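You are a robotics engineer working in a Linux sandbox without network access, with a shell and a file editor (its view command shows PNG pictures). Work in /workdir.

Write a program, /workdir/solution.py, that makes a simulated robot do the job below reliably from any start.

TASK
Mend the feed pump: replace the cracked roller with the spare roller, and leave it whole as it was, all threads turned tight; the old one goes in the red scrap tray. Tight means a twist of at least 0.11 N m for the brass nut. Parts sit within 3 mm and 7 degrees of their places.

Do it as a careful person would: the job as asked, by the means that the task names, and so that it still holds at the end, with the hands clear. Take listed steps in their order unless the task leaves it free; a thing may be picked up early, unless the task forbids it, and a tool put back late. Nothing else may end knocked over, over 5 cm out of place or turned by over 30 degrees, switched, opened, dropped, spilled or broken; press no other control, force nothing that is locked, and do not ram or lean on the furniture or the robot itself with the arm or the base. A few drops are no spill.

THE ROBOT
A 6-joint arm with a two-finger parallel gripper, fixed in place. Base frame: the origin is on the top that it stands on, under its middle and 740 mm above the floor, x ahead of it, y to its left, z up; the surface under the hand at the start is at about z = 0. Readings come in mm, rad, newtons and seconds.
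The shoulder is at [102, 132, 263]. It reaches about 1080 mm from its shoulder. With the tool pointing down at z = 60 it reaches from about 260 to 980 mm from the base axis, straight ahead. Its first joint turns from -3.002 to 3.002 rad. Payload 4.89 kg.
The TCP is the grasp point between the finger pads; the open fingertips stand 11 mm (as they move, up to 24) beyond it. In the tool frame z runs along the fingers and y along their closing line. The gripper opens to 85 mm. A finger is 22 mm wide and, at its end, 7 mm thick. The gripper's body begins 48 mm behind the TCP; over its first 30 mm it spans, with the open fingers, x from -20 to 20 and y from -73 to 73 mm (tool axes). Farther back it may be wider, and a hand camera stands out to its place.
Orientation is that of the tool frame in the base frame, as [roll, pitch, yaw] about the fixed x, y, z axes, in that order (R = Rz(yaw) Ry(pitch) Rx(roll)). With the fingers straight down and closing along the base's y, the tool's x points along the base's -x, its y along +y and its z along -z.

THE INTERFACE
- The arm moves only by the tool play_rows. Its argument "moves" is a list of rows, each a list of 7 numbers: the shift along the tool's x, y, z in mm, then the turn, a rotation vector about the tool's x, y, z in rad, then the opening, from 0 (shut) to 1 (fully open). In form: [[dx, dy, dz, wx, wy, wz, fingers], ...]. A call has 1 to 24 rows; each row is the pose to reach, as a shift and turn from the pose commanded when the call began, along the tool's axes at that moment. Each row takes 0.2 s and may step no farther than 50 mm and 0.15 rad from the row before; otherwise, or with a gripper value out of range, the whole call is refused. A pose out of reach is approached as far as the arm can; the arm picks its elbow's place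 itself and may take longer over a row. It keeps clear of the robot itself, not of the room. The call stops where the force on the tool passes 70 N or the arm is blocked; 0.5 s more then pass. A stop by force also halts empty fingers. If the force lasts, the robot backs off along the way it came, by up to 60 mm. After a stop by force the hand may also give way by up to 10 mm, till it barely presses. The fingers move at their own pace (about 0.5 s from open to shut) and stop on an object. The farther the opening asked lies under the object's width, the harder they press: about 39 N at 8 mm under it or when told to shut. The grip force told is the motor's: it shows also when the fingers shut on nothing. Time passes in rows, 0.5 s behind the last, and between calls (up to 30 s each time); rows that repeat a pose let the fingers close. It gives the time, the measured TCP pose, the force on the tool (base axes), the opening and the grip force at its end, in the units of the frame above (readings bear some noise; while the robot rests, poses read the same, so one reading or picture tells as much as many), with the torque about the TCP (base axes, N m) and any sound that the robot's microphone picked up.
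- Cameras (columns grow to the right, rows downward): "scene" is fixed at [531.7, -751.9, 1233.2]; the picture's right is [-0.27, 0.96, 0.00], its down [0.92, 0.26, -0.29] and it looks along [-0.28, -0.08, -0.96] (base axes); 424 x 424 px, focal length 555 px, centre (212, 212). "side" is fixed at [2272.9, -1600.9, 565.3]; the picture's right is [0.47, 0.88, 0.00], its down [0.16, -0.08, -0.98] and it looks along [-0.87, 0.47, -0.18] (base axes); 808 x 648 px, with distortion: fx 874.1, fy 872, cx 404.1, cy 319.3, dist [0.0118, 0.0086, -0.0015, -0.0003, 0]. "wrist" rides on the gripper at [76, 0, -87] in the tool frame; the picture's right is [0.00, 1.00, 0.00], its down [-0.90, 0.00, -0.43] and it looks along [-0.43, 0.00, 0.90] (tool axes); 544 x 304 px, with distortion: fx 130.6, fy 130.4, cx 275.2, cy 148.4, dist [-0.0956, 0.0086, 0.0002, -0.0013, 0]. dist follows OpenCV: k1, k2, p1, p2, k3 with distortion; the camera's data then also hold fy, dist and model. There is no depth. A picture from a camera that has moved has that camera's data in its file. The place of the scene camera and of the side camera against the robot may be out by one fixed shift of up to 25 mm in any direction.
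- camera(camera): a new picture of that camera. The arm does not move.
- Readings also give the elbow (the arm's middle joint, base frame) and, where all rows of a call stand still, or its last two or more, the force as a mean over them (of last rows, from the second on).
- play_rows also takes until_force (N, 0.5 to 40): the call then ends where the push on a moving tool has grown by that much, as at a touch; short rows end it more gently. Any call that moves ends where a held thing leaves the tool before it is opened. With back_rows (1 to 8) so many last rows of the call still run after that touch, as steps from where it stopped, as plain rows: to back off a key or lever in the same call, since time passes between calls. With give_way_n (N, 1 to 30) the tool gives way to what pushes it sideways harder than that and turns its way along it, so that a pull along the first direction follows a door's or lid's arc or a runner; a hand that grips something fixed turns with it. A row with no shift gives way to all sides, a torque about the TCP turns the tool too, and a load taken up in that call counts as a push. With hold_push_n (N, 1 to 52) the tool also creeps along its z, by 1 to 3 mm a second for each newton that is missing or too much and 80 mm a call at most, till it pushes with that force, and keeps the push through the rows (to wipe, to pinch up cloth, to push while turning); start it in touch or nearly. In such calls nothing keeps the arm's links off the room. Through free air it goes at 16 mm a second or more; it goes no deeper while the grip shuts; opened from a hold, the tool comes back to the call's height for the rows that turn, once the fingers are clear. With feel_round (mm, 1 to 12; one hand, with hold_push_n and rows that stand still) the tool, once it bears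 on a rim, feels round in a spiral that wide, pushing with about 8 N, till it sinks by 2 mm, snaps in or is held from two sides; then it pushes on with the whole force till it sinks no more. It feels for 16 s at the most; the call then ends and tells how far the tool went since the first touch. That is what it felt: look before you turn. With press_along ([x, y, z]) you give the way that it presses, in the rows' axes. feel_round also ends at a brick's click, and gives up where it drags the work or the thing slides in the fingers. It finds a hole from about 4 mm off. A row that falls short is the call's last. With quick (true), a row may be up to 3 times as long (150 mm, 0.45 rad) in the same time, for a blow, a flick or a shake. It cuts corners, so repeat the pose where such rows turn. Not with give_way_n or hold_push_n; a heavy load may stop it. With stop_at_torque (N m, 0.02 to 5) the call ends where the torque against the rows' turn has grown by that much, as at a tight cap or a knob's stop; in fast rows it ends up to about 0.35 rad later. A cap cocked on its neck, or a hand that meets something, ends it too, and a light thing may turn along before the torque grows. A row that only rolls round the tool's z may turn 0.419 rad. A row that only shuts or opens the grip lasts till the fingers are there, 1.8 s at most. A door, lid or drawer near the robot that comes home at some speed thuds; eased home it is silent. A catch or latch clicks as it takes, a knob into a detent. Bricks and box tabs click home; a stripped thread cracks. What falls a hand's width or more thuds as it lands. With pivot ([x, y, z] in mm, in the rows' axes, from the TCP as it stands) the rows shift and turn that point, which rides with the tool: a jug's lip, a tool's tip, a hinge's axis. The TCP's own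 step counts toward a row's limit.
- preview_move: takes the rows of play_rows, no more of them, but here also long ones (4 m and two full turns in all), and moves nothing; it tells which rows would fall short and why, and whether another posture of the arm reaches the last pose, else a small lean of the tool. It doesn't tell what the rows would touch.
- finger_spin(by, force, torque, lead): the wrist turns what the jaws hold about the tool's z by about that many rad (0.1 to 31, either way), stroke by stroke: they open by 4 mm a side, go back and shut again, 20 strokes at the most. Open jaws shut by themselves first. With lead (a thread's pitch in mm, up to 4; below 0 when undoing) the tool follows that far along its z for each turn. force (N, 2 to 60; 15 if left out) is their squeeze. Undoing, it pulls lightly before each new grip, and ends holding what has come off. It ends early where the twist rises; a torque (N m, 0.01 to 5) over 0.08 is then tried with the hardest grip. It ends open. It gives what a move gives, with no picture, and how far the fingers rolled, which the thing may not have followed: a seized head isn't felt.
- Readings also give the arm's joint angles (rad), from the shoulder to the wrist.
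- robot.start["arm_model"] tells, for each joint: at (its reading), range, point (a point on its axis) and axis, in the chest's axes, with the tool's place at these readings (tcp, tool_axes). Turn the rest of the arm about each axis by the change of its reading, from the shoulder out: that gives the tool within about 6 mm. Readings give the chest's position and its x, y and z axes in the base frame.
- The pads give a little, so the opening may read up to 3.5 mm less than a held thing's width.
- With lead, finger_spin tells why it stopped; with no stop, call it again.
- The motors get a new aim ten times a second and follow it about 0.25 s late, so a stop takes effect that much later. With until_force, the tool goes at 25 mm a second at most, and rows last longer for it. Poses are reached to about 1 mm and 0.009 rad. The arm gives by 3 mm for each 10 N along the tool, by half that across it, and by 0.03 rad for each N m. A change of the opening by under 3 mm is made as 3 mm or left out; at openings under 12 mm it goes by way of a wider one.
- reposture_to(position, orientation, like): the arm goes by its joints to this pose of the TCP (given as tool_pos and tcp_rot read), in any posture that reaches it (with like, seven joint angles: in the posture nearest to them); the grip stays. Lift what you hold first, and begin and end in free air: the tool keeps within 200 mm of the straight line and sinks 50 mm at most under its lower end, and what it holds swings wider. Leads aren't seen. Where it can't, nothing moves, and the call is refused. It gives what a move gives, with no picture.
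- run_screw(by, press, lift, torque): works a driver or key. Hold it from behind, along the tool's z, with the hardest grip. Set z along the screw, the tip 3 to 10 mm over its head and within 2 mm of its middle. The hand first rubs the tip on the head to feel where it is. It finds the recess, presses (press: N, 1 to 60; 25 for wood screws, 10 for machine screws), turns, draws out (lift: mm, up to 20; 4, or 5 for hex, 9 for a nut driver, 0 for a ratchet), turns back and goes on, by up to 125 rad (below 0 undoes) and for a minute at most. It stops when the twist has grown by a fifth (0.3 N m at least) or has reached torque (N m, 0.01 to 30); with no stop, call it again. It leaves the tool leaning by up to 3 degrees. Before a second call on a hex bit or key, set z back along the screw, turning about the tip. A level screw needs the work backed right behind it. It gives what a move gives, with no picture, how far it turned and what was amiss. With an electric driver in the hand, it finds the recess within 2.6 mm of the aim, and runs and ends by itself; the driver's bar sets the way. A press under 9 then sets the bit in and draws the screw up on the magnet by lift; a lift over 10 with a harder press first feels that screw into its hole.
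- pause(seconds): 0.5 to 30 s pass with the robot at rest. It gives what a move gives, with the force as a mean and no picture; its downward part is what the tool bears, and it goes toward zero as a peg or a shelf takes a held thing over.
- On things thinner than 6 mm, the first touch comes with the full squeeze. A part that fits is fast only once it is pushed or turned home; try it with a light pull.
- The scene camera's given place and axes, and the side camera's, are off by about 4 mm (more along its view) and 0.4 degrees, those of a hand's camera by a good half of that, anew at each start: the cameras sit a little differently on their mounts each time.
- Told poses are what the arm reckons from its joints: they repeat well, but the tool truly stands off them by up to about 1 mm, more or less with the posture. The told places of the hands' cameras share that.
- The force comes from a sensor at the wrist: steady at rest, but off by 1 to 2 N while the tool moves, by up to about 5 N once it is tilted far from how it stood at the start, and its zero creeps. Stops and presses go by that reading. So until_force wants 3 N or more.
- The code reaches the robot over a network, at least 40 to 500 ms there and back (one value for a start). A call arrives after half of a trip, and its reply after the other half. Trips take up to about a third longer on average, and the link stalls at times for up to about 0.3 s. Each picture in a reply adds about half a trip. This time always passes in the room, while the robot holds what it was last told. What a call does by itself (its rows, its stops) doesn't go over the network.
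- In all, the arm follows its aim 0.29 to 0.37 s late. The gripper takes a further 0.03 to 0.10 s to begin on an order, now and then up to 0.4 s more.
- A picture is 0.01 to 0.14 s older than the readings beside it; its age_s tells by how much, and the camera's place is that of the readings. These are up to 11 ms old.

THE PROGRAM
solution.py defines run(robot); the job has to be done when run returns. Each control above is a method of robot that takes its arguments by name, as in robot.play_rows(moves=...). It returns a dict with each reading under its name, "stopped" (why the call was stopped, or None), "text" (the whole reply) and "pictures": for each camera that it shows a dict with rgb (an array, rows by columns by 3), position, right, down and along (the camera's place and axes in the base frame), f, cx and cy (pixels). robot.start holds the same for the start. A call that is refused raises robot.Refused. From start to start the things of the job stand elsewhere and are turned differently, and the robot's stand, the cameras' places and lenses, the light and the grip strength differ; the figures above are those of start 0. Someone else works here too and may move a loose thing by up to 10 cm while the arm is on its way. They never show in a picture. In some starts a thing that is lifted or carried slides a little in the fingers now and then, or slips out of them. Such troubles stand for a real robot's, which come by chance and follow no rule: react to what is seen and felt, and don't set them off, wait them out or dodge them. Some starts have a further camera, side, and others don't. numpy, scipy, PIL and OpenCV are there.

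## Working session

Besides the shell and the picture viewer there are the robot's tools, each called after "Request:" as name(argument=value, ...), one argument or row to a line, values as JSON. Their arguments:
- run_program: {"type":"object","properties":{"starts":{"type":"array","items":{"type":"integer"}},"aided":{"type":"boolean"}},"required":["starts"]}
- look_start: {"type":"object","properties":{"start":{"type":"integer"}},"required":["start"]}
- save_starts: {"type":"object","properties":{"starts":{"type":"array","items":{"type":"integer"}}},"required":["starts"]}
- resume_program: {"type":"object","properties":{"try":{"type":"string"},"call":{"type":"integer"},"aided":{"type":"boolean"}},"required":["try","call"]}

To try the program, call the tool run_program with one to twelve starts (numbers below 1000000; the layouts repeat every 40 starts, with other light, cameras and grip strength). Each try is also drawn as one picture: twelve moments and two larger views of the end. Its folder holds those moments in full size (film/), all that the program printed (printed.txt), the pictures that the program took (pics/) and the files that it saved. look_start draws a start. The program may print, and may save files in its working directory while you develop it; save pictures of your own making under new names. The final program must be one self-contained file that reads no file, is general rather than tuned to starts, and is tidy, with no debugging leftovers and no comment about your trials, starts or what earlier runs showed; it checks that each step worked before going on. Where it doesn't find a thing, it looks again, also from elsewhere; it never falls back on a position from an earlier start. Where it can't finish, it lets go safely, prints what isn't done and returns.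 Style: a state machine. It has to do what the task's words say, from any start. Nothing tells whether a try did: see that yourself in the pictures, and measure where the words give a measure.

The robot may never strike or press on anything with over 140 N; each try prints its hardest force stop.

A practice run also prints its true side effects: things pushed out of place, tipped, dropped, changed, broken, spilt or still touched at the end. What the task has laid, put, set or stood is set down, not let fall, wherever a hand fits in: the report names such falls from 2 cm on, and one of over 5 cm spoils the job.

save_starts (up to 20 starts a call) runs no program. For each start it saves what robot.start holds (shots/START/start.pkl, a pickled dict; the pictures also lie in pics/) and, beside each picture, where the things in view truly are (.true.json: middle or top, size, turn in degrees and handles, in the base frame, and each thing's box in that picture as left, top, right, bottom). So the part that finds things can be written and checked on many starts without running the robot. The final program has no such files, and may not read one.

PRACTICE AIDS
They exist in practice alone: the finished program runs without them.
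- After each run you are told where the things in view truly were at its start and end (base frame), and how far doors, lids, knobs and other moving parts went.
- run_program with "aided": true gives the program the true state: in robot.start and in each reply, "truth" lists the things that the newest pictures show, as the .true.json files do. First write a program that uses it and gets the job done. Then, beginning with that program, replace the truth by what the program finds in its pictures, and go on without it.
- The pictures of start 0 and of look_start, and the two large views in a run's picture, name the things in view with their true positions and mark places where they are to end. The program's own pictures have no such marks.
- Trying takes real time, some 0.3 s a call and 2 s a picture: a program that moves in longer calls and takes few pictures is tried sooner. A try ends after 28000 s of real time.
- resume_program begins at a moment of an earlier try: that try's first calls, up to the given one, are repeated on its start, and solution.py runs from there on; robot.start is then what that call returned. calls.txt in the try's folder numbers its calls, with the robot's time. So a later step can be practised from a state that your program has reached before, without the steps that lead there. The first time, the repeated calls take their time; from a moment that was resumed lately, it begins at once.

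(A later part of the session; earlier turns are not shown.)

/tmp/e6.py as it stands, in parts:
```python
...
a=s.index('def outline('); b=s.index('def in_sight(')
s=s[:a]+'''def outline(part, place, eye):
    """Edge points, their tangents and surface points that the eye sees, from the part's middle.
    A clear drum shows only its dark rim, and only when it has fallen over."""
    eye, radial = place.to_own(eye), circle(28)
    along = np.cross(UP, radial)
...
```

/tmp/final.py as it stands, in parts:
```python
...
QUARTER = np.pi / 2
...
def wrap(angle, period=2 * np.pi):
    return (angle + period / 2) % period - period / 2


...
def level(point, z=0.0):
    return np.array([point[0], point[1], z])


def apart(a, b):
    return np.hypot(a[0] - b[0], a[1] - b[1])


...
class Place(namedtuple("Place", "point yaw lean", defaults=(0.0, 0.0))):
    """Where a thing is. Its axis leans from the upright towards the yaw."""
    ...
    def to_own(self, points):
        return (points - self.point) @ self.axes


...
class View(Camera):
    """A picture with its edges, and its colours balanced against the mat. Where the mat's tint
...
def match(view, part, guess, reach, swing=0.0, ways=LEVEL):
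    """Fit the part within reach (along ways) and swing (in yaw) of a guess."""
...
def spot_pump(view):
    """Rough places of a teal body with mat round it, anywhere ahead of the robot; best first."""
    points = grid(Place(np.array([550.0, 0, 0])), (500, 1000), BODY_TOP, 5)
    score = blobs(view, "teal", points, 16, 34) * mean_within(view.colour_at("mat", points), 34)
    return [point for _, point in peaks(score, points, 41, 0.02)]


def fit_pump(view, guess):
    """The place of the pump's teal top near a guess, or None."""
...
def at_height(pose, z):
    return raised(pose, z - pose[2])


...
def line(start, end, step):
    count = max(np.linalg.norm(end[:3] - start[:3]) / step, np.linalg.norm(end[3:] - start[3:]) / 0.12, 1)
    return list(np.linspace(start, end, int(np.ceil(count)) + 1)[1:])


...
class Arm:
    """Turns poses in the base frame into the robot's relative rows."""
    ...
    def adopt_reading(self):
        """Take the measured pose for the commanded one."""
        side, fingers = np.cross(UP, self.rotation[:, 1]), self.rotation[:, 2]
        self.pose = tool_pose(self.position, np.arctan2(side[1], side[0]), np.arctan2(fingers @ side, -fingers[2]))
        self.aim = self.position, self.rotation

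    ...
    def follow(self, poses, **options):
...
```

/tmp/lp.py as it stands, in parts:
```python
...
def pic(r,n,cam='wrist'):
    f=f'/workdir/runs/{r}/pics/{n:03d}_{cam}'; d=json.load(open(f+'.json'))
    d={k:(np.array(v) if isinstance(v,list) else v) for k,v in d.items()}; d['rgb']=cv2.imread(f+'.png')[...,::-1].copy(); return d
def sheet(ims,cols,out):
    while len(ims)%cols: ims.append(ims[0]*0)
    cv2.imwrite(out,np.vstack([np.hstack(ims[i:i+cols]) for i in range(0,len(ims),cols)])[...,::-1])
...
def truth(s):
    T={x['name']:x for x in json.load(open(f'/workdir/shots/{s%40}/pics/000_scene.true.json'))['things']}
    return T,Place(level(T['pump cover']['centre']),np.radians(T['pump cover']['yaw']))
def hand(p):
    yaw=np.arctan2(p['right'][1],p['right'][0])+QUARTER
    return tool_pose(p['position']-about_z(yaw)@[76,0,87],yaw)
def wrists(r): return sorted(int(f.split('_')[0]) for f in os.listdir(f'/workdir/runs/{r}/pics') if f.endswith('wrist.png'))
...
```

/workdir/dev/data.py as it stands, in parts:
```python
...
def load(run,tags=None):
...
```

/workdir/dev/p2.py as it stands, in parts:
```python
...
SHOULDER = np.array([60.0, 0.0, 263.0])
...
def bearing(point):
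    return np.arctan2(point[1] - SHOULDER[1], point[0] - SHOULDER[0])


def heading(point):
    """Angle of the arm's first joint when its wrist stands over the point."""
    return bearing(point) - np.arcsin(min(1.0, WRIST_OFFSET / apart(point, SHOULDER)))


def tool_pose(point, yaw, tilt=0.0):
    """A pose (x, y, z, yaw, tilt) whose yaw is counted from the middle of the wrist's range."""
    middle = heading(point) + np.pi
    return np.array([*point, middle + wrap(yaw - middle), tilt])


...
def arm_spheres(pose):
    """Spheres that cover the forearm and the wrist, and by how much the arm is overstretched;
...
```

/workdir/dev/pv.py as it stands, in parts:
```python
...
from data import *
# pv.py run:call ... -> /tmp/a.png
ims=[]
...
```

```bash
cd /workdir; cat > /tmp/q.py <<'E'
exec(open('/tmp/lp.py').read())
import pickle
S={}
for d in os.listdir('shots'):
    if os.path.exists(f'shots/{d}/start.pkl'): S[int(d)]=np.array(pickle.load(open(f'shots/{d}/start.pkl','rb'))['tool_pos'])
for r in os.listdir('runs'):
    f=f'runs/{r}/pics/000_wrist.json'
    if os.path.exists(f) and int(r[:3])>=10:
        d=json.load(open(f)); s=int(r.split('start')[1])
        if s not in S: S[s]=hand({k:np.array(v) for k,v in d.items()})[:3]
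print(len(S))
rows=[]
for s,p in S.items():
    T,F=truth(s); a,o=arm_spheres(tool_pose(level(p,max(340,p[2])),0.))
    rows.append((round(apart(p,SHOULDER)),s,s%40,p.round().astype(int).tolist(),F.to_own(p).round().astype(int).tolist()[:2],'OUT' if a is None else round(o)))
for x in sorted(rows)[::-1][:25]: print(*x)
print('...')
for x in sorted(rows)[:6]: print(*x)
P=np.array(list(S.values())); print(np.percentile(P[:,2],[0,5,25,50,75,100]))
st=pickle.load(open('shots/2019/start.pkl','rb')); print({k:v for k,v in st.items() if k in('tool_pos','tcp_rot','joint angles','elbow')})
for s in (19,219): print(s,S.get(s))
E
python3 /tmp/q.py
```

```text
118
797 33 33 [-242, -737, 460] [-407, 23] 8
794 2019 19 [-207, -748, 250] [-322, 12] 0
794 27 27 [-198, -750, 250] [-363, 10] 0
793 11 11 [-190, -752, 324] [-355, 8] 0
792 205 5 [-181, -754, 275] [-346, 6] 0
788 105 25 [-125, -766, 288] [-290, -6] 0
786 1036 36 [-118, -766, 351] [-283, -6] 0
786 219 19 [-98, -770, 340] [-213, -10] 0
786 18 18 [-104, -769, 270] [-269, -9] 0
785 2020 20 [-89, -770, 342] [-304, -10] 0
631 2017 17 [-15, -626, 363] [-130, 134] 0
617 21 21 [36, -616, 294] [-178, 144] 0
617 14 14 [12, -615, 368] [-153, 145] 0
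616 17 17 [-17, -611, 363] [-132, 149] 0
607 31 31 [382, -515, 320] [-159, 125] 0
601 1027 27 [37, -600, 334] [-128, 160] 0
599 103 23 [270, -561, 339] [5, 149] 0
598 2070 30 [501, -403, 373] [336, 357] 0
595 1032 32 [222, -573, 341] [-363, 198] 0
592 42 2 [-10, -588, 292] [-275, 122] 0
591 2015 15 [605, 227, 362] [412, 105] OUT
588 2030 30 [528, -356, 316] [363, 404] 0
588 37 37 [600, -230, 324] [-395, 159] 0
584 9 9 [381, -489, 274] [166, 271] 0
583 2033 33 [62, -583, 342] [-103, 177] 0
...
378 1031 31 [436, -39, 335] [216, 424] 0
381 201 1 [438, 45, 335] [177, 482] OUT
391 6 6 [427, -133, 340] [92, 364] 0
395 109 29 [451, -56, 282] [164, 401] 0
399 2004 4 [450, -84, 333] [-249, 310] 0
401 1034 34 [283, -333, 270] [118, 427] 0
[250.2  270.38 297.95 334.65 353.18 459.6 ]
{'tool_pos': [-207.0, -748.0, 250.2], 'tcp_rot': [-3.14, -0.002, -3.141], 'joint angles': [-2.082, 0.775, 0.0, 0.986, 1.763, 1.573, -2.084], 'elbow': [-79.8, -262.9, 566.0]}
19 [ 396.2 -383.7  320.7]
219 [ -98.2 -769.7  340. ]
```

Request:
save_starts(
  starts=[3000,3001,3002,3003,3004,3005,3006,3007,3008,3009,3010,3011,3012,3013,3014,3015,3016,3017,3018,3019],
)

```text
shots/3000: start.pkl, pics/000_scene.true.json, pics/000_wrist.true.json, pics/000_side.true.json
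shots/3001: start.pkl, pics/000_scene.true.json, pics/000_wrist.true.json, pics/000_side.true.json
shots/3002: start.pkl, pics/000_scene.true.json, pics/000_wrist.true.json, pics/000_side.true.json
shots/3003: start.pkl, pics/000_scene.true.json, pics/000_wrist.true.json, pics/000_side.true.json
shots/3004: start.pkl, pics/000_scene.true.json, pics/000_wrist.true.json, pics/000_side.true.json
shots/3005: start.pkl, pics/000_scene.true.json, pics/000_wrist.true.json, pics/000_side.true.json
start 3006: the simulator could not run this start; take another
shots/3007: start.pkl, pics/000_scene.true.json, pics/000_wrist.true.json, pics/000_side.true.json
shots/3008: start.pkl, pics/000_scene.true.json, pics/000_wrist.true.json, pics/000_side.true.json
shots/3009: start.pkl, pics/000_scene.true.json, pics/000_wrist.true.json, pics/000_side.true.json
shots/3010: start.pkl, pics/000_scene.true.json, pics/000_wrist.true.json, pics/000_side.true.json
shots/3011: start.pkl, pics/000_scene.true.json, pics/000_wrist.true.json, pics/000_side.true.json
shots/3012: start.pkl, pics/000_scene.true.json, pics/000_wrist.true.json, pics/000_side.true.json
shots/3013: start.pkl, pics/000_scene.true.json, pics/000_wrist.true.json, pics/000_side.true.json
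shots/3014: start.pkl, pics/000_scene.true.json, pics/000_wrist.true.json, pics/000_side.true.json
shots/3015: start.pkl, pics/000_scene.true.json, pics/000_wrist.true.json, pics/000_side.true.json
shots/3016: start.pkl, pics/000_scene.true.json, pics/000_wrist.true.json, pics/000_side.true.json
shots/3017: start.pkl, pics/000_scene.true.json, pics/000_wrist.true.json, pics/000_side.true.json
shots/3018: start.pkl, pics/000_scene.true.json, pics/000_wrist.true.json, pics/000_side.true.json
shots/3019: start.pkl, pics/000_scene.true.json, pics/000_wrist.true.json, pics/000_side.true.json
```

Request:
save_starts(
  starts=[3020,3021,3022,3023,3024,3025,3026,3027,3028,3029,3030,3031,3032,3033,3034,3035,3036,3037,3038,3039],
)

```text
shots/3020: start.pkl, pics/000_scene.true.json, pics/000_wrist.true.json, pics/000_side.true.json
shots/3021: start.pkl, pics/000_scene.true.json, pics/000_wrist.true.json, pics/000_side.true.json
shots/3022: start.pkl, pics/000_scene.true.json, pics/000_wrist.true.json, pics/000_side.true.json
shots/3023: start.pkl, pics/000_scene.true.json, pics/000_wrist.true.json, pics/000_side.true.json
shots/3024: start.pkl, pics/000_scene.true.json, pics/000_wrist.true.json, pics/000_side.true.json
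shots/3025: start.pkl, pics/000_scene.true.json, pics/000_wrist.true.json, pics/000_side.true.json
shots/3026: start.pkl, pics/000_scene.true.json, pics/000_wrist.true.json, pics/000_side.true.json
shots/3027: start.pkl, pics/000_scene.true.json, pics/000_wrist.true.json, pics/000_side.true.json
shots/3028: start.pkl, pics/000_scene.true.json, pics/000_wrist.true.json, pics/000_side.true.json
shots/3029: start.pkl, pics/000_scene.true.json, pics/000_wrist.true.json, pics/000_side.true.json
shots/3030: start.pkl, pics/000_scene.true.json, pics/000_wrist.true.json, pics/000_side.true.json
shots/3031: start.pkl, pics/000_scene.true.json, pics/000_wrist.true.json, pics/000_side.true.json
shots/3032: start.pkl, pics/000_scene.true.json, pics/000_wrist.true.json, pics/000_side.true.json
shots/3033: start.pkl, pics/000_scene.true.json, pics/000_wrist.true.json, pics/000_side.true.json
shots/3034: start.pkl, pics/000_scene.true.json, pics/000_wrist.true.json, pics/000_side.true.json
shots/3035: start.pkl, pics/000_scene.true.json, pics/000_wrist.true.json, pics/000_side.true.json
shots/3036: start.pkl, pics/000_scene.true.json, pics/000_wrist.true.json, pics/000_side.true.json
shots/3037: start.pkl, pics/000_scene.true.json, pics/000_wrist.true.json, pics/000_side.true.json
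shots/3038: start.pkl, pics/000_scene.true.json, pics/000_wrist.true.json, pics/000_side.true.json
shots/3039: start.pkl, pics/000_scene.true.json, pics/000_wrist.true.json, pics/000_side.true.json
```

```bash
cd /workdir; cp solution.py /tmp/keep.py; cat /tmp/final.py > solution.py; cat >> solution.py <<'E'


def run(robot):
    arm = Arm(robot)
    print(arm.pose, arm.reading["text"][:600])
    print(robot.preview_move(moves=[[0, 0, -30 * k, 0, 0, 0, 0.5] for k in (1, 2, 3)])["text"][:900])
    for _ in range(2):
        arm.follow(line(arm.pose, at_height(arm.pose, 340), 40))
        print(arm.reading["text"][:900])
        arm.adopt_reading()
E
```

```text
(no output)
```

Request:
resume_program(
  try="030_start2019",
  call=1,
  aided=true,
)

```text
start 2019: the program ran to its end; ended at 3 s after 3 calls; force stops 0; side effects: none; picture: runs/034_start2019/film.png
truly, at the start (base frame, mm): spare roller middle [248.0, -780.0, 10.0], turned -24.0 degrees; pump roller middle [135.0, -749.0, 77.0], turned 0.0 degrees; pump roller middle [95.0, -749.0, 77.0], turned 0.0 degrees; roller retainer middle [115.0, -766.0, 95.0], turned 0.0 degrees; brass nut middle [115.0, -760.0, 110.0], turned 0.0 degrees; pump cover middle [115.0, -760.0, 98.0], turned 0.0 degrees; cracked roller middle [115.0, -783.0, 77.0], turned 0.0 degrees; red scrap tray inside top [385.0, -765.0, 4.0], turned 0.0 degrees; pump leaflet middle [-180.0, -626.0, 133.0], turned 0.0 degrees; temperature probe middle [-167.0, -414.0, 61.0], turned 180.0 degrees; feed pump middle [115.0, -766.0, 57.0], turned 0.0 degrees; oxygen probe middle [-119.0, -414.0, 61.0], turned 180.0 degrees; acidity probe middle [-71.0, -414.0, 61.0], turned 180.0 degrees; exhaust condenser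 middle [-143.0, -366.0, 54.0], turned -180.0 degrees; stirrer shaft middle [-95.0, -366.0, 72.0], turned -180.0 degrees; probe holder middle [-95.0, -390.0, 18.0], turned -180.0 degrees
truly, at the end (base frame, mm): spare roller middle [248.0, -780.0, 10.0], turned -24.0 degrees; pump roller middle [135.0, -749.0, 77.0], turned 0.0 degrees; pump roller middle [95.0, -749.0, 77.0], turned 0.0 degrees; roller retainer middle [115.0, -766.0, 95.0], turned 0.0 degrees; brass nut middle [115.0, -760.0, 110.0], turned 0.0 degrees; pump cover middle [115.0, -760.0, 98.0], turned 0.0 degrees; cracked roller middle [115.0, -783.0, 77.0], turned 0.0 degrees; red scrap tray inside top [385.0, -765.0, 4.0], turned 0.0 degrees; pump leaflet middle [-180.0, -626.0, 133.0], turned 0.0 degrees; temperature probe middle [-167.0, -414.0, 61.0], turned 180.0 degrees; feed pump middle [115.0, -766.0, 57.0], turned 0.0 degrees; oxygen probe middle [-119.0, -414.0, 61.0], turned 180.0 degrees; acidity probe middle [-71.0, -414.0, 61.0], turned 180.0 degrees; exhaust condenser middle [-143.0, -366.0, 54.0], turned -180.0 degrees; stirrer shaft middle [-95.0, -366.0, 72.0], turned -180.0 degrees; probe holder middle [-95.0, -390.0, 18.0], turned -180.0 degrees
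[-2.07000000e+02 -7.48000000e+02  2.50200000e+02  3.14218849e+00
  2.00000254e-03] time_s: 1.3
tool_pos: [-207.0, -748.0, 250.2]
tcp_rot: [-3.14, -0.002, -3.141]
force: [0.2, 0.1, 0.0]
mean force: [0.02, 0.0, -0.01]
wrist_torque: [-0.02, 0.02, 0.0]
width: 42.0
grip_force: 0.0
joint angles: [-2.082, 0.775, 0.0, 0.986, 1.763, 1.573, -2.084]
elbow: [-79.8, -262.9, 566.0]
joints allow a turn about the tool's z of: [5.061, -0.873]
chest position: [-0.0, 0.1, 263.1]
chest axes: [[1.0, 0.0, 0.0], [0.0, 1.0, 0.0], [0.0, 0.0, 1.0]]
would fall short: row 1, 2, 3 (row 1: the arm would meet the robot's body; short by 24.0 mm and 0.0 rad; no clear posture reaches the last pose from here; it does with the tool turned by [0.0, 0.262, 0.0] rad about the base axes)
time_s: 2.2
tool_pos: [-207.1, -748.1, 256.2]
tcp_rot: [-3.14, -0.002, -3.141]
force: [0.4, -0.2, 0.2]
wrist_torque: [0.03, 0.05, -0.01]
width: 42.0
grip_force: 0.0
joint angles: [-2.082, 0.773, 0.0, 0.976, 1.751, 1.573, -2.084]
elbow: [-79.1, -262.0, 567.0]
out of reach, approached as far as the arm can: row 1 (row 1: the arm would meet the robot's body; short by 24.0 mm and 0.0 rad)
joints allow a turn about the tool's z of: [5.061, -0.873]
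chest position: [-0.0, 0.1, 263.1]
chest axes: [[1.0, 0.0, 0.0], [0.0, 1.0, 0.0], [0.0, 0.0, 1.0]]
time_s: 3.1
tool_pos: [-207.1, -748.1, 256.1]
tcp_rot: [-3.14, -0.002, -3.141]
force: [0.4, 0.0, 0.3]
wrist_torque: [-0.01, 0.04, -0.01]
width: 42.0
grip_force: 0.0
joint angles: [-2.082, 0.773, 0.0, 0.976, 1.751, 1.573, -2.084]
elbow: [-79.1, -262.0, 567.0]
out of reach, approached as far as the arm can: row 1 (row 1: the arm would meet the robot's body; short by 28.0 mm and 0.0 rad)
joints allow a turn about the tool's z of: [5.061, -0.873]
chest position: [-0.0, 0.1, 263.1]
chest axes: [[1.0, 0.0, 0.0], [0.0, 1.0, 0.0], [0.0, 0.0, 1.0]]
```

```bash
cd /workdir; cp /tmp/keep.py solution.py; wc -l solution.py
```

```text
1406 solution.py
```

```bash
cd /workdir; python3 - <<'E'
import cv2,numpy as np,os
ims=[]
for s in (2019,27,11,205):
    for c in ('side','scene'):
        f=f'shots/{s}/pics/000_{c}.png'
        im=cv2.imread(f) if os.path.exists(f) else np.zeros((424,424,3),np.uint8)
        im=cv2.resize(im,(int(im.shape[1]*420/im.shape[0]),420)); pad=np.zeros((420,524 if c=='side' else 420,3),np.uint8); pad[:,:im.shape[1]]=im[:,:pad.shape[1]]
        cv2.putText(pad,f'{s} {c}',(5,18),0,0.6,(0,0,255),2); ims.append(pad)
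cv2.imwrite('/tmp/a.png',np.vstack([np.hstack(ims[:4]),np.hstack(ims[4:])]))
E
grep -l "robot's body" runs/*/trace.txt runs/*/printed.txt 2>/dev/null | head -20; python3 - <<'E'
import pickle
st=pickle.load(open('/workdir/shots/2019/start.pkl','rb')); print(st.keys()); print(st['arm_model'])
E
```

```text
runs/015_start101/trace.txt
runs/017_start101/trace.txt
runs/017_start9/trace.txt
runs/022_start7/trace.txt
runs/034_start2019/printed.txt
dict_keys(['stopped', 'text', 'time_s', 'tool_pos', 'tcp_rot', 'force', 'wrist_torque', 'width', 'grip_force', 'joint angles', 'elbow', 'chest position', 'chest axes', 'pictures', 'arm_model'])
{'at': [-2.0827, 0.77562, 0.0, 0.98611, 1.76348, 1.57184, -2.08322], 'range': [[-2.96706, 2.96706], [-1.65806, 1.95477], [0.0, 0.0], [0.03491, 2.86234], [-1.15192, 4.76475], [-2.96706, 2.96706], [-3.05433, 3.05433]], 'point': [[60.0, 0.0, 0.0], [180.3, -67.6, 0.0], [180.3, -67.6, 0.0], [-79.7, -262.9, 303.5], [-268.2, -598.4, 229.0], [-157.5, -660.6, 229.0], [-206.7, -747.9, 129.2]], 'axis': [[0.0, 0.0, 1.0], [0.8718, -0.4899, 0.0], [0.0, 0.0, 0.0], [0.8718, -0.4899, 0.0], [-0.8718, 0.4899, 0.0], [0.4899, 0.8718, -0.0018], [-0.0017, -0.0011, -1.0]], 'slides': [False, False, False, False, False, False, False], 'tcp': [-206.9, -748.0, -12.8], 'tool_axes': [[-1.0, -0.0005, 0.0017], [-0.0005, 1.0, -0.0011], [-0.0017, -0.0011, -1.0]]}
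```

View /tmp/a.png

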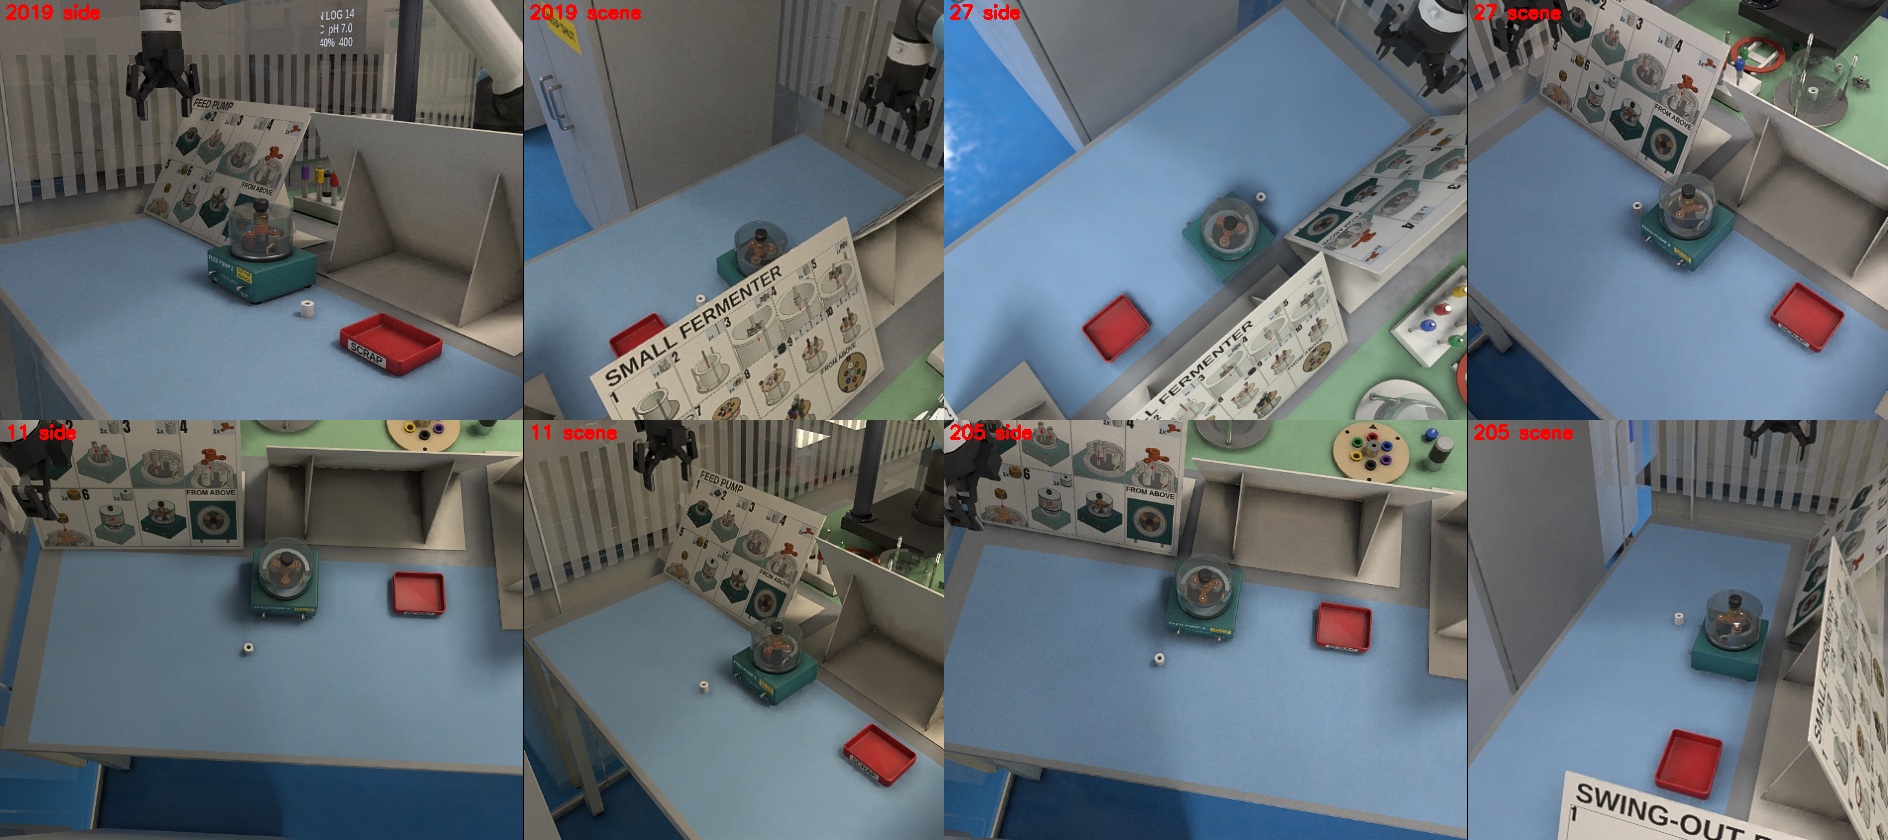

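```bash
cd /workdir; for r in 015_start101 017_start101 017_start9 022_start7; do grep -B1 -m3 "robot's body" runs/$r/trace.txt | cut -c1-260; echo; done; python3 - <<'E'
import pickle,os,numpy as np
rows=[]
for d in os.listdir('/workdir/shots'):
    f=f'/workdir/shots/{d}/start.pkl'
    if os.path.exists(f):
        st=pickle.load(open(f,'rb')); rows.append((st['joint angles'],d,st['tool_pos'],st['tcp_rot']))
for x in sorted(rows)[:16]: print(*x)
print(len(rows)); print(*sorted(rows)[-1])
E
cat > /tmp/q.py <<'E'
exec(open('/tmp/lp.py').read())
import re
out=[]
for r in sorted(os.listdir('runs')):
    f=f'runs/{r}/trace.txt'
    if not os.path.exists(f): continue
    for x in open(f):
        m=re.match(r'(\d+) \S+.* p(\[.*?\]) F(\[.*?\]).* J(\S+) T(\S+)',x)
        if m and float(m.group(5))<.05:
            p=np.array(eval(m.group(2)))
            if heading(p)<-2.03: out.append((round(heading(p),3),r,m.group(1),p.round().tolist(),'body' in x))
seen=set()
for x in sorted(out):
    k=(x[1],round(x[3][2]/40))
    if k not in seen and len(seen)<25: seen.add(k); print(*x)
E
python3 /tmp/q.py
```

```text
24 play10  t44 p[-93.6, -717.8, 339.4] F[0.3, 0.1, 0.3] Tz0.0 w41.9 J-0.188 T0.00  
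      {'out of reach, approached as far as the arm can': "row 7 (row 7: the arm would meet the robot's body; short by 33.0 mm and 0.052 rad)"}
25 play4  t45 p[-93.2, -717.8, 339.5] F[0.3, 0.2, 0.3] Tz0.0 w41.9 J-0.188 T0.00  
      {'out of reach, approached as far as the arm can': "row 1 (row 1: the arm would meet the robot's body; short by 35.0 mm and 0.052 rad)"}
--
49 play10  t87 p[-96.6, -720.7, 340.4] F[0.4, 0.2, 0.3] Tz-0.01 w41.9 J-0.18 T0.00  
      {'out of reach, approached as far as the arm can': "row 6 (row 6: the arm would meet the robot's body; short by 6.0 mm and 0.0 rad)"}

178 play5  t309 p[-147.4, -729.6, 215.1] F[-0.1, -0.1, -0.1] Tz0.01 w42.4 J-0.447 T0.00  
      {'out of reach, approached as far as the arm can': "row 4 (row 4: the arm would meet the robot's body; short by 14.0 mm and 0.0 rad)"}
179 play2  t310 p[-147.2, -730.0, 214.8] F[0.0, 0.0, -0.1] Tz0.01 w42.4 J-0.447 T0.00  
      {'out of reach, approached as far as the arm can': "row 1 (row 1: the arm would meet the robot's body; short by 26.0 mm and 0.0 rad)"}

49 play5  t69 p[-152.6, -730.8, 214.8] F[-0.4, -1.0, 0.0] Tz0.02 w42.0 J-0.459 T0.00  
      {'out of reach, approached as far as the arm can': "row 4 (row 4: the arm would meet the robot's body; short by 31.0 mm and 0.0 rad)"}
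50 play2  t70 p[-152.4, -731.0, 214.7] F[-0.3, -1.0, -0.1] Tz0.02 w42.0 J-0.459 T0.00  
      {'out of reach, approached as far as the arm can': "row 1 (row 1: the arm would meet the robot's body; short by 35.0 mm and 0.0 rad)"}

84 play4  t133 p[-171.4, -743.0, 249.7] F[0.3, 0.0, -0.9] Tz-0.03 w42.1 J1.349 T0.00  
      {'out of reach, approached as far as the arm can': "row 3 (row 3: the arm would meet the robot's body; short by 12.0 mm and 0.0 rad)"}
85 play2  t134 p[-171.4, -743.2, 249.5] F[0.3, 0.0, -0.8] Tz-0.03 w42.1 J1.349 T0.00  
      {'out of reach, approached as far as the arm can': "row 1 (row 1: the arm would meet the robot's body; short by 25.0 mm and 0.0 rad)"}

[-2.129, 0.915, 0.0, 0.182, 1.098, 1.571, -2.128] 33 [-242.3, -737.3, 459.6] [3.141, 0.0, -3.142]
[-2.084, 0.775, 0.0, 0.986, 1.763, 1.571, -2.084] 3014 [-207.6, -747.6, 250.2] [-3.142, -0.001, 3.141]
[-2.082, 0.775, 0.0, 0.986, 1.763, 1.573, -2.084] 2019 [-207.0, -748.0, 250.2] [-3.14, -0.002, -3.141]
[-2.08, 0.775, 0.0, 0.986, 1.763, 1.571, -2.08] 3024 [-204.7, -748.6, 250.5] [-3.14, -0.002, -3.141]
[-2.072, 0.773, 0.0, 0.99, 1.765, 1.571, -2.072] 27 [-197.9, -750.5, 250.4] [-3.14, -0.002, 3.141]
[-2.061, 0.749, 0.0, 0.843, 1.592, 1.571, -2.063] 11 [-190.0, -752.2, 323.8] [-3.142, 0.0, -3.142]
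[-2.049, 0.759, 0.0, 0.951, 1.71, 1.571, -2.051] 205 [-180.9, -754.5, 275.4] [3.141, 0.0, 3.141]
[-1.998, 0.74, 0.0, 0.757, 1.497, 1.571, -1.998] 3007 [-140.4, -763.3, 363.1] [-3.141, 0.0, 3.142]
[-1.983, 0.733, 0.0, 0.787, 1.522, 1.571, -1.983] 3022 [-127.7, -765.5, 356.5] [-3.14, 0.0, 3.141]
[-1.976, 0.106, 0.0, 1.84, 1.946, 1.571, -1.976] 3011 [-17.9, -521.6, 299.7] [3.142, 0.0, -3.141]
[-1.976, 0.197, 0.0, 1.724, 1.922, 1.573, -1.977] 217 [-34.9, -559.4, 302.6] [3.142, -0.002, -3.142]
[-1.97, -0.021, 0.0, 1.801, 1.782, 1.571, -1.972] 3017 [-1.1, -489.6, 364.7] [-3.14, 0.0, -3.14]
[-1.958, 0.73, 0.0, 0.857, 1.585, 1.571, -1.958] 3034 [-109.1, -768.2, 332.3] [-3.141, 0.0, -3.142]
[-1.953, 0.744, 0.0, 0.988, 1.733, 1.571, -1.953] 18 [-104.0, -769.1, 270.3] [-3.141, 0.0, 3.141]
[-1.951, 0.148, 0.0, 1.585, 1.733, 1.571, -1.951] 3028 [-19.3, -559.8, 378.0] [3.141, 0.0, 3.142]
[-1.944, 0.726, 0.0, 0.841, 1.567, 1.571, -1.946] 219 [-98.2, -769.7, 340.0] [-3.141, 0.0, -3.141]
100
[0.747, -0.059, 0.0, 1.799, 1.742, 1.571, 0.745] 3 [307.5, 412.2, 379.3] [3.141, 0.002, -3.138]
-2.128 013_start33 1 [-242.0, -737.0, 460.0] False
-2.114 014_start11 180 [-248.0, -769.0, 113.0] False
-2.103 014_start11 202 [-236.0, -766.0, 161.0] False
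-2.061 014_start11 1 [-190.0, -752.0, 324.0] False
-2.061 017_start11 1 [-190.0, -752.0, 324.0] False
-2.061 021_start11 1 [-190.0, -752.0, 324.0] False
-2.061 022_start11 1 [-190.0, -752.0, 324.0] False
-2.046 022_start7 79 [-172.0, -743.0, 134.0] False
-2.046 022_start7 83 [-172.0, -743.0, 146.0] False
-2.045 022_start7 81 [-171.0, -743.0, 96.0] False
-2.045 022_start7 84 [-171.0, -743.0, 250.0] False
-2.033 018_start17 42 [-186.0, -795.0, 109.0] False
-2.032 018_start17 43 [-186.0, -795.0, 99.0] False
-2.031 014_start17 41 [-186.0, -798.0, 119.0] False
-2.031 014_start17 43 [-186.0, -798.0, 99.0] False
-2.03 017_start9 49 [-153.0, -731.0, 215.0] False
```

```bash
cd /workdir; cat > /tmp/q.py <<'E'
exec(open('/tmp/lp.py').read())
for r in sorted(os.listdir('runs')):
    if not r.startswith(('029','030')) or r.endswith('2019'): continue
    s=int(r.split('start')[1]); T,F=truth(s); W=wrists(r); v=View(pic(r,W[1])); pt=spot_pump(v)[0]
    p=fit_pump(v,Place(pt,bearing(pt)+QUARTER)); print(s,round(np.degrees(wrap(p.yaw-F.yaw)),1),end='; ')
print()
ims=[]
for r,lo,hi in (('030_start2010',35,70),('030_start2010',300,400),('029_start2030',35,70),('029_start2030',340,400)):
    W=[n for n in wrists(r) if lo<=n<=hi]; W=W[:5] if lo<100 else W[-5:]
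    for n in (W+W[-1:]*5)[:5]:
        p=pic(r,n); im=cv2.resize(p['rgb'][20:240,135:415],None,fx=1.15,fy=1.15,interpolation=cv2.INTER_CUBIC); cv2.putText(im,r[-4:]+f' {n} {np.degrees(hand(p)[3]-QUARTER):.0f}',(5,15),0,0.5,(255,0,0),1); ims.append(im)
sheet(ims,5,'/tmp/a.png')
E
python3 /tmp/q.py
```

```text
2000 -0.2; 2001 -0.0; 2005 -0.4; 2008 0.2; 2009 -0.2; 2015 -0.5; 2017 -0.3; 2020 -0.6; 2028 -0.1; 2030 0.4; 2033 -0.4; 2038 0.6; 2002 -0.4; 2004 -0.2; 2010 -0.1; 2012 -0.6; 2014 -0.4; 2025 -0.4; 2027 -0.4; 2035 -0.5; 2039 -0.4; 2070 -0.4; 2073 -0.4; 
```

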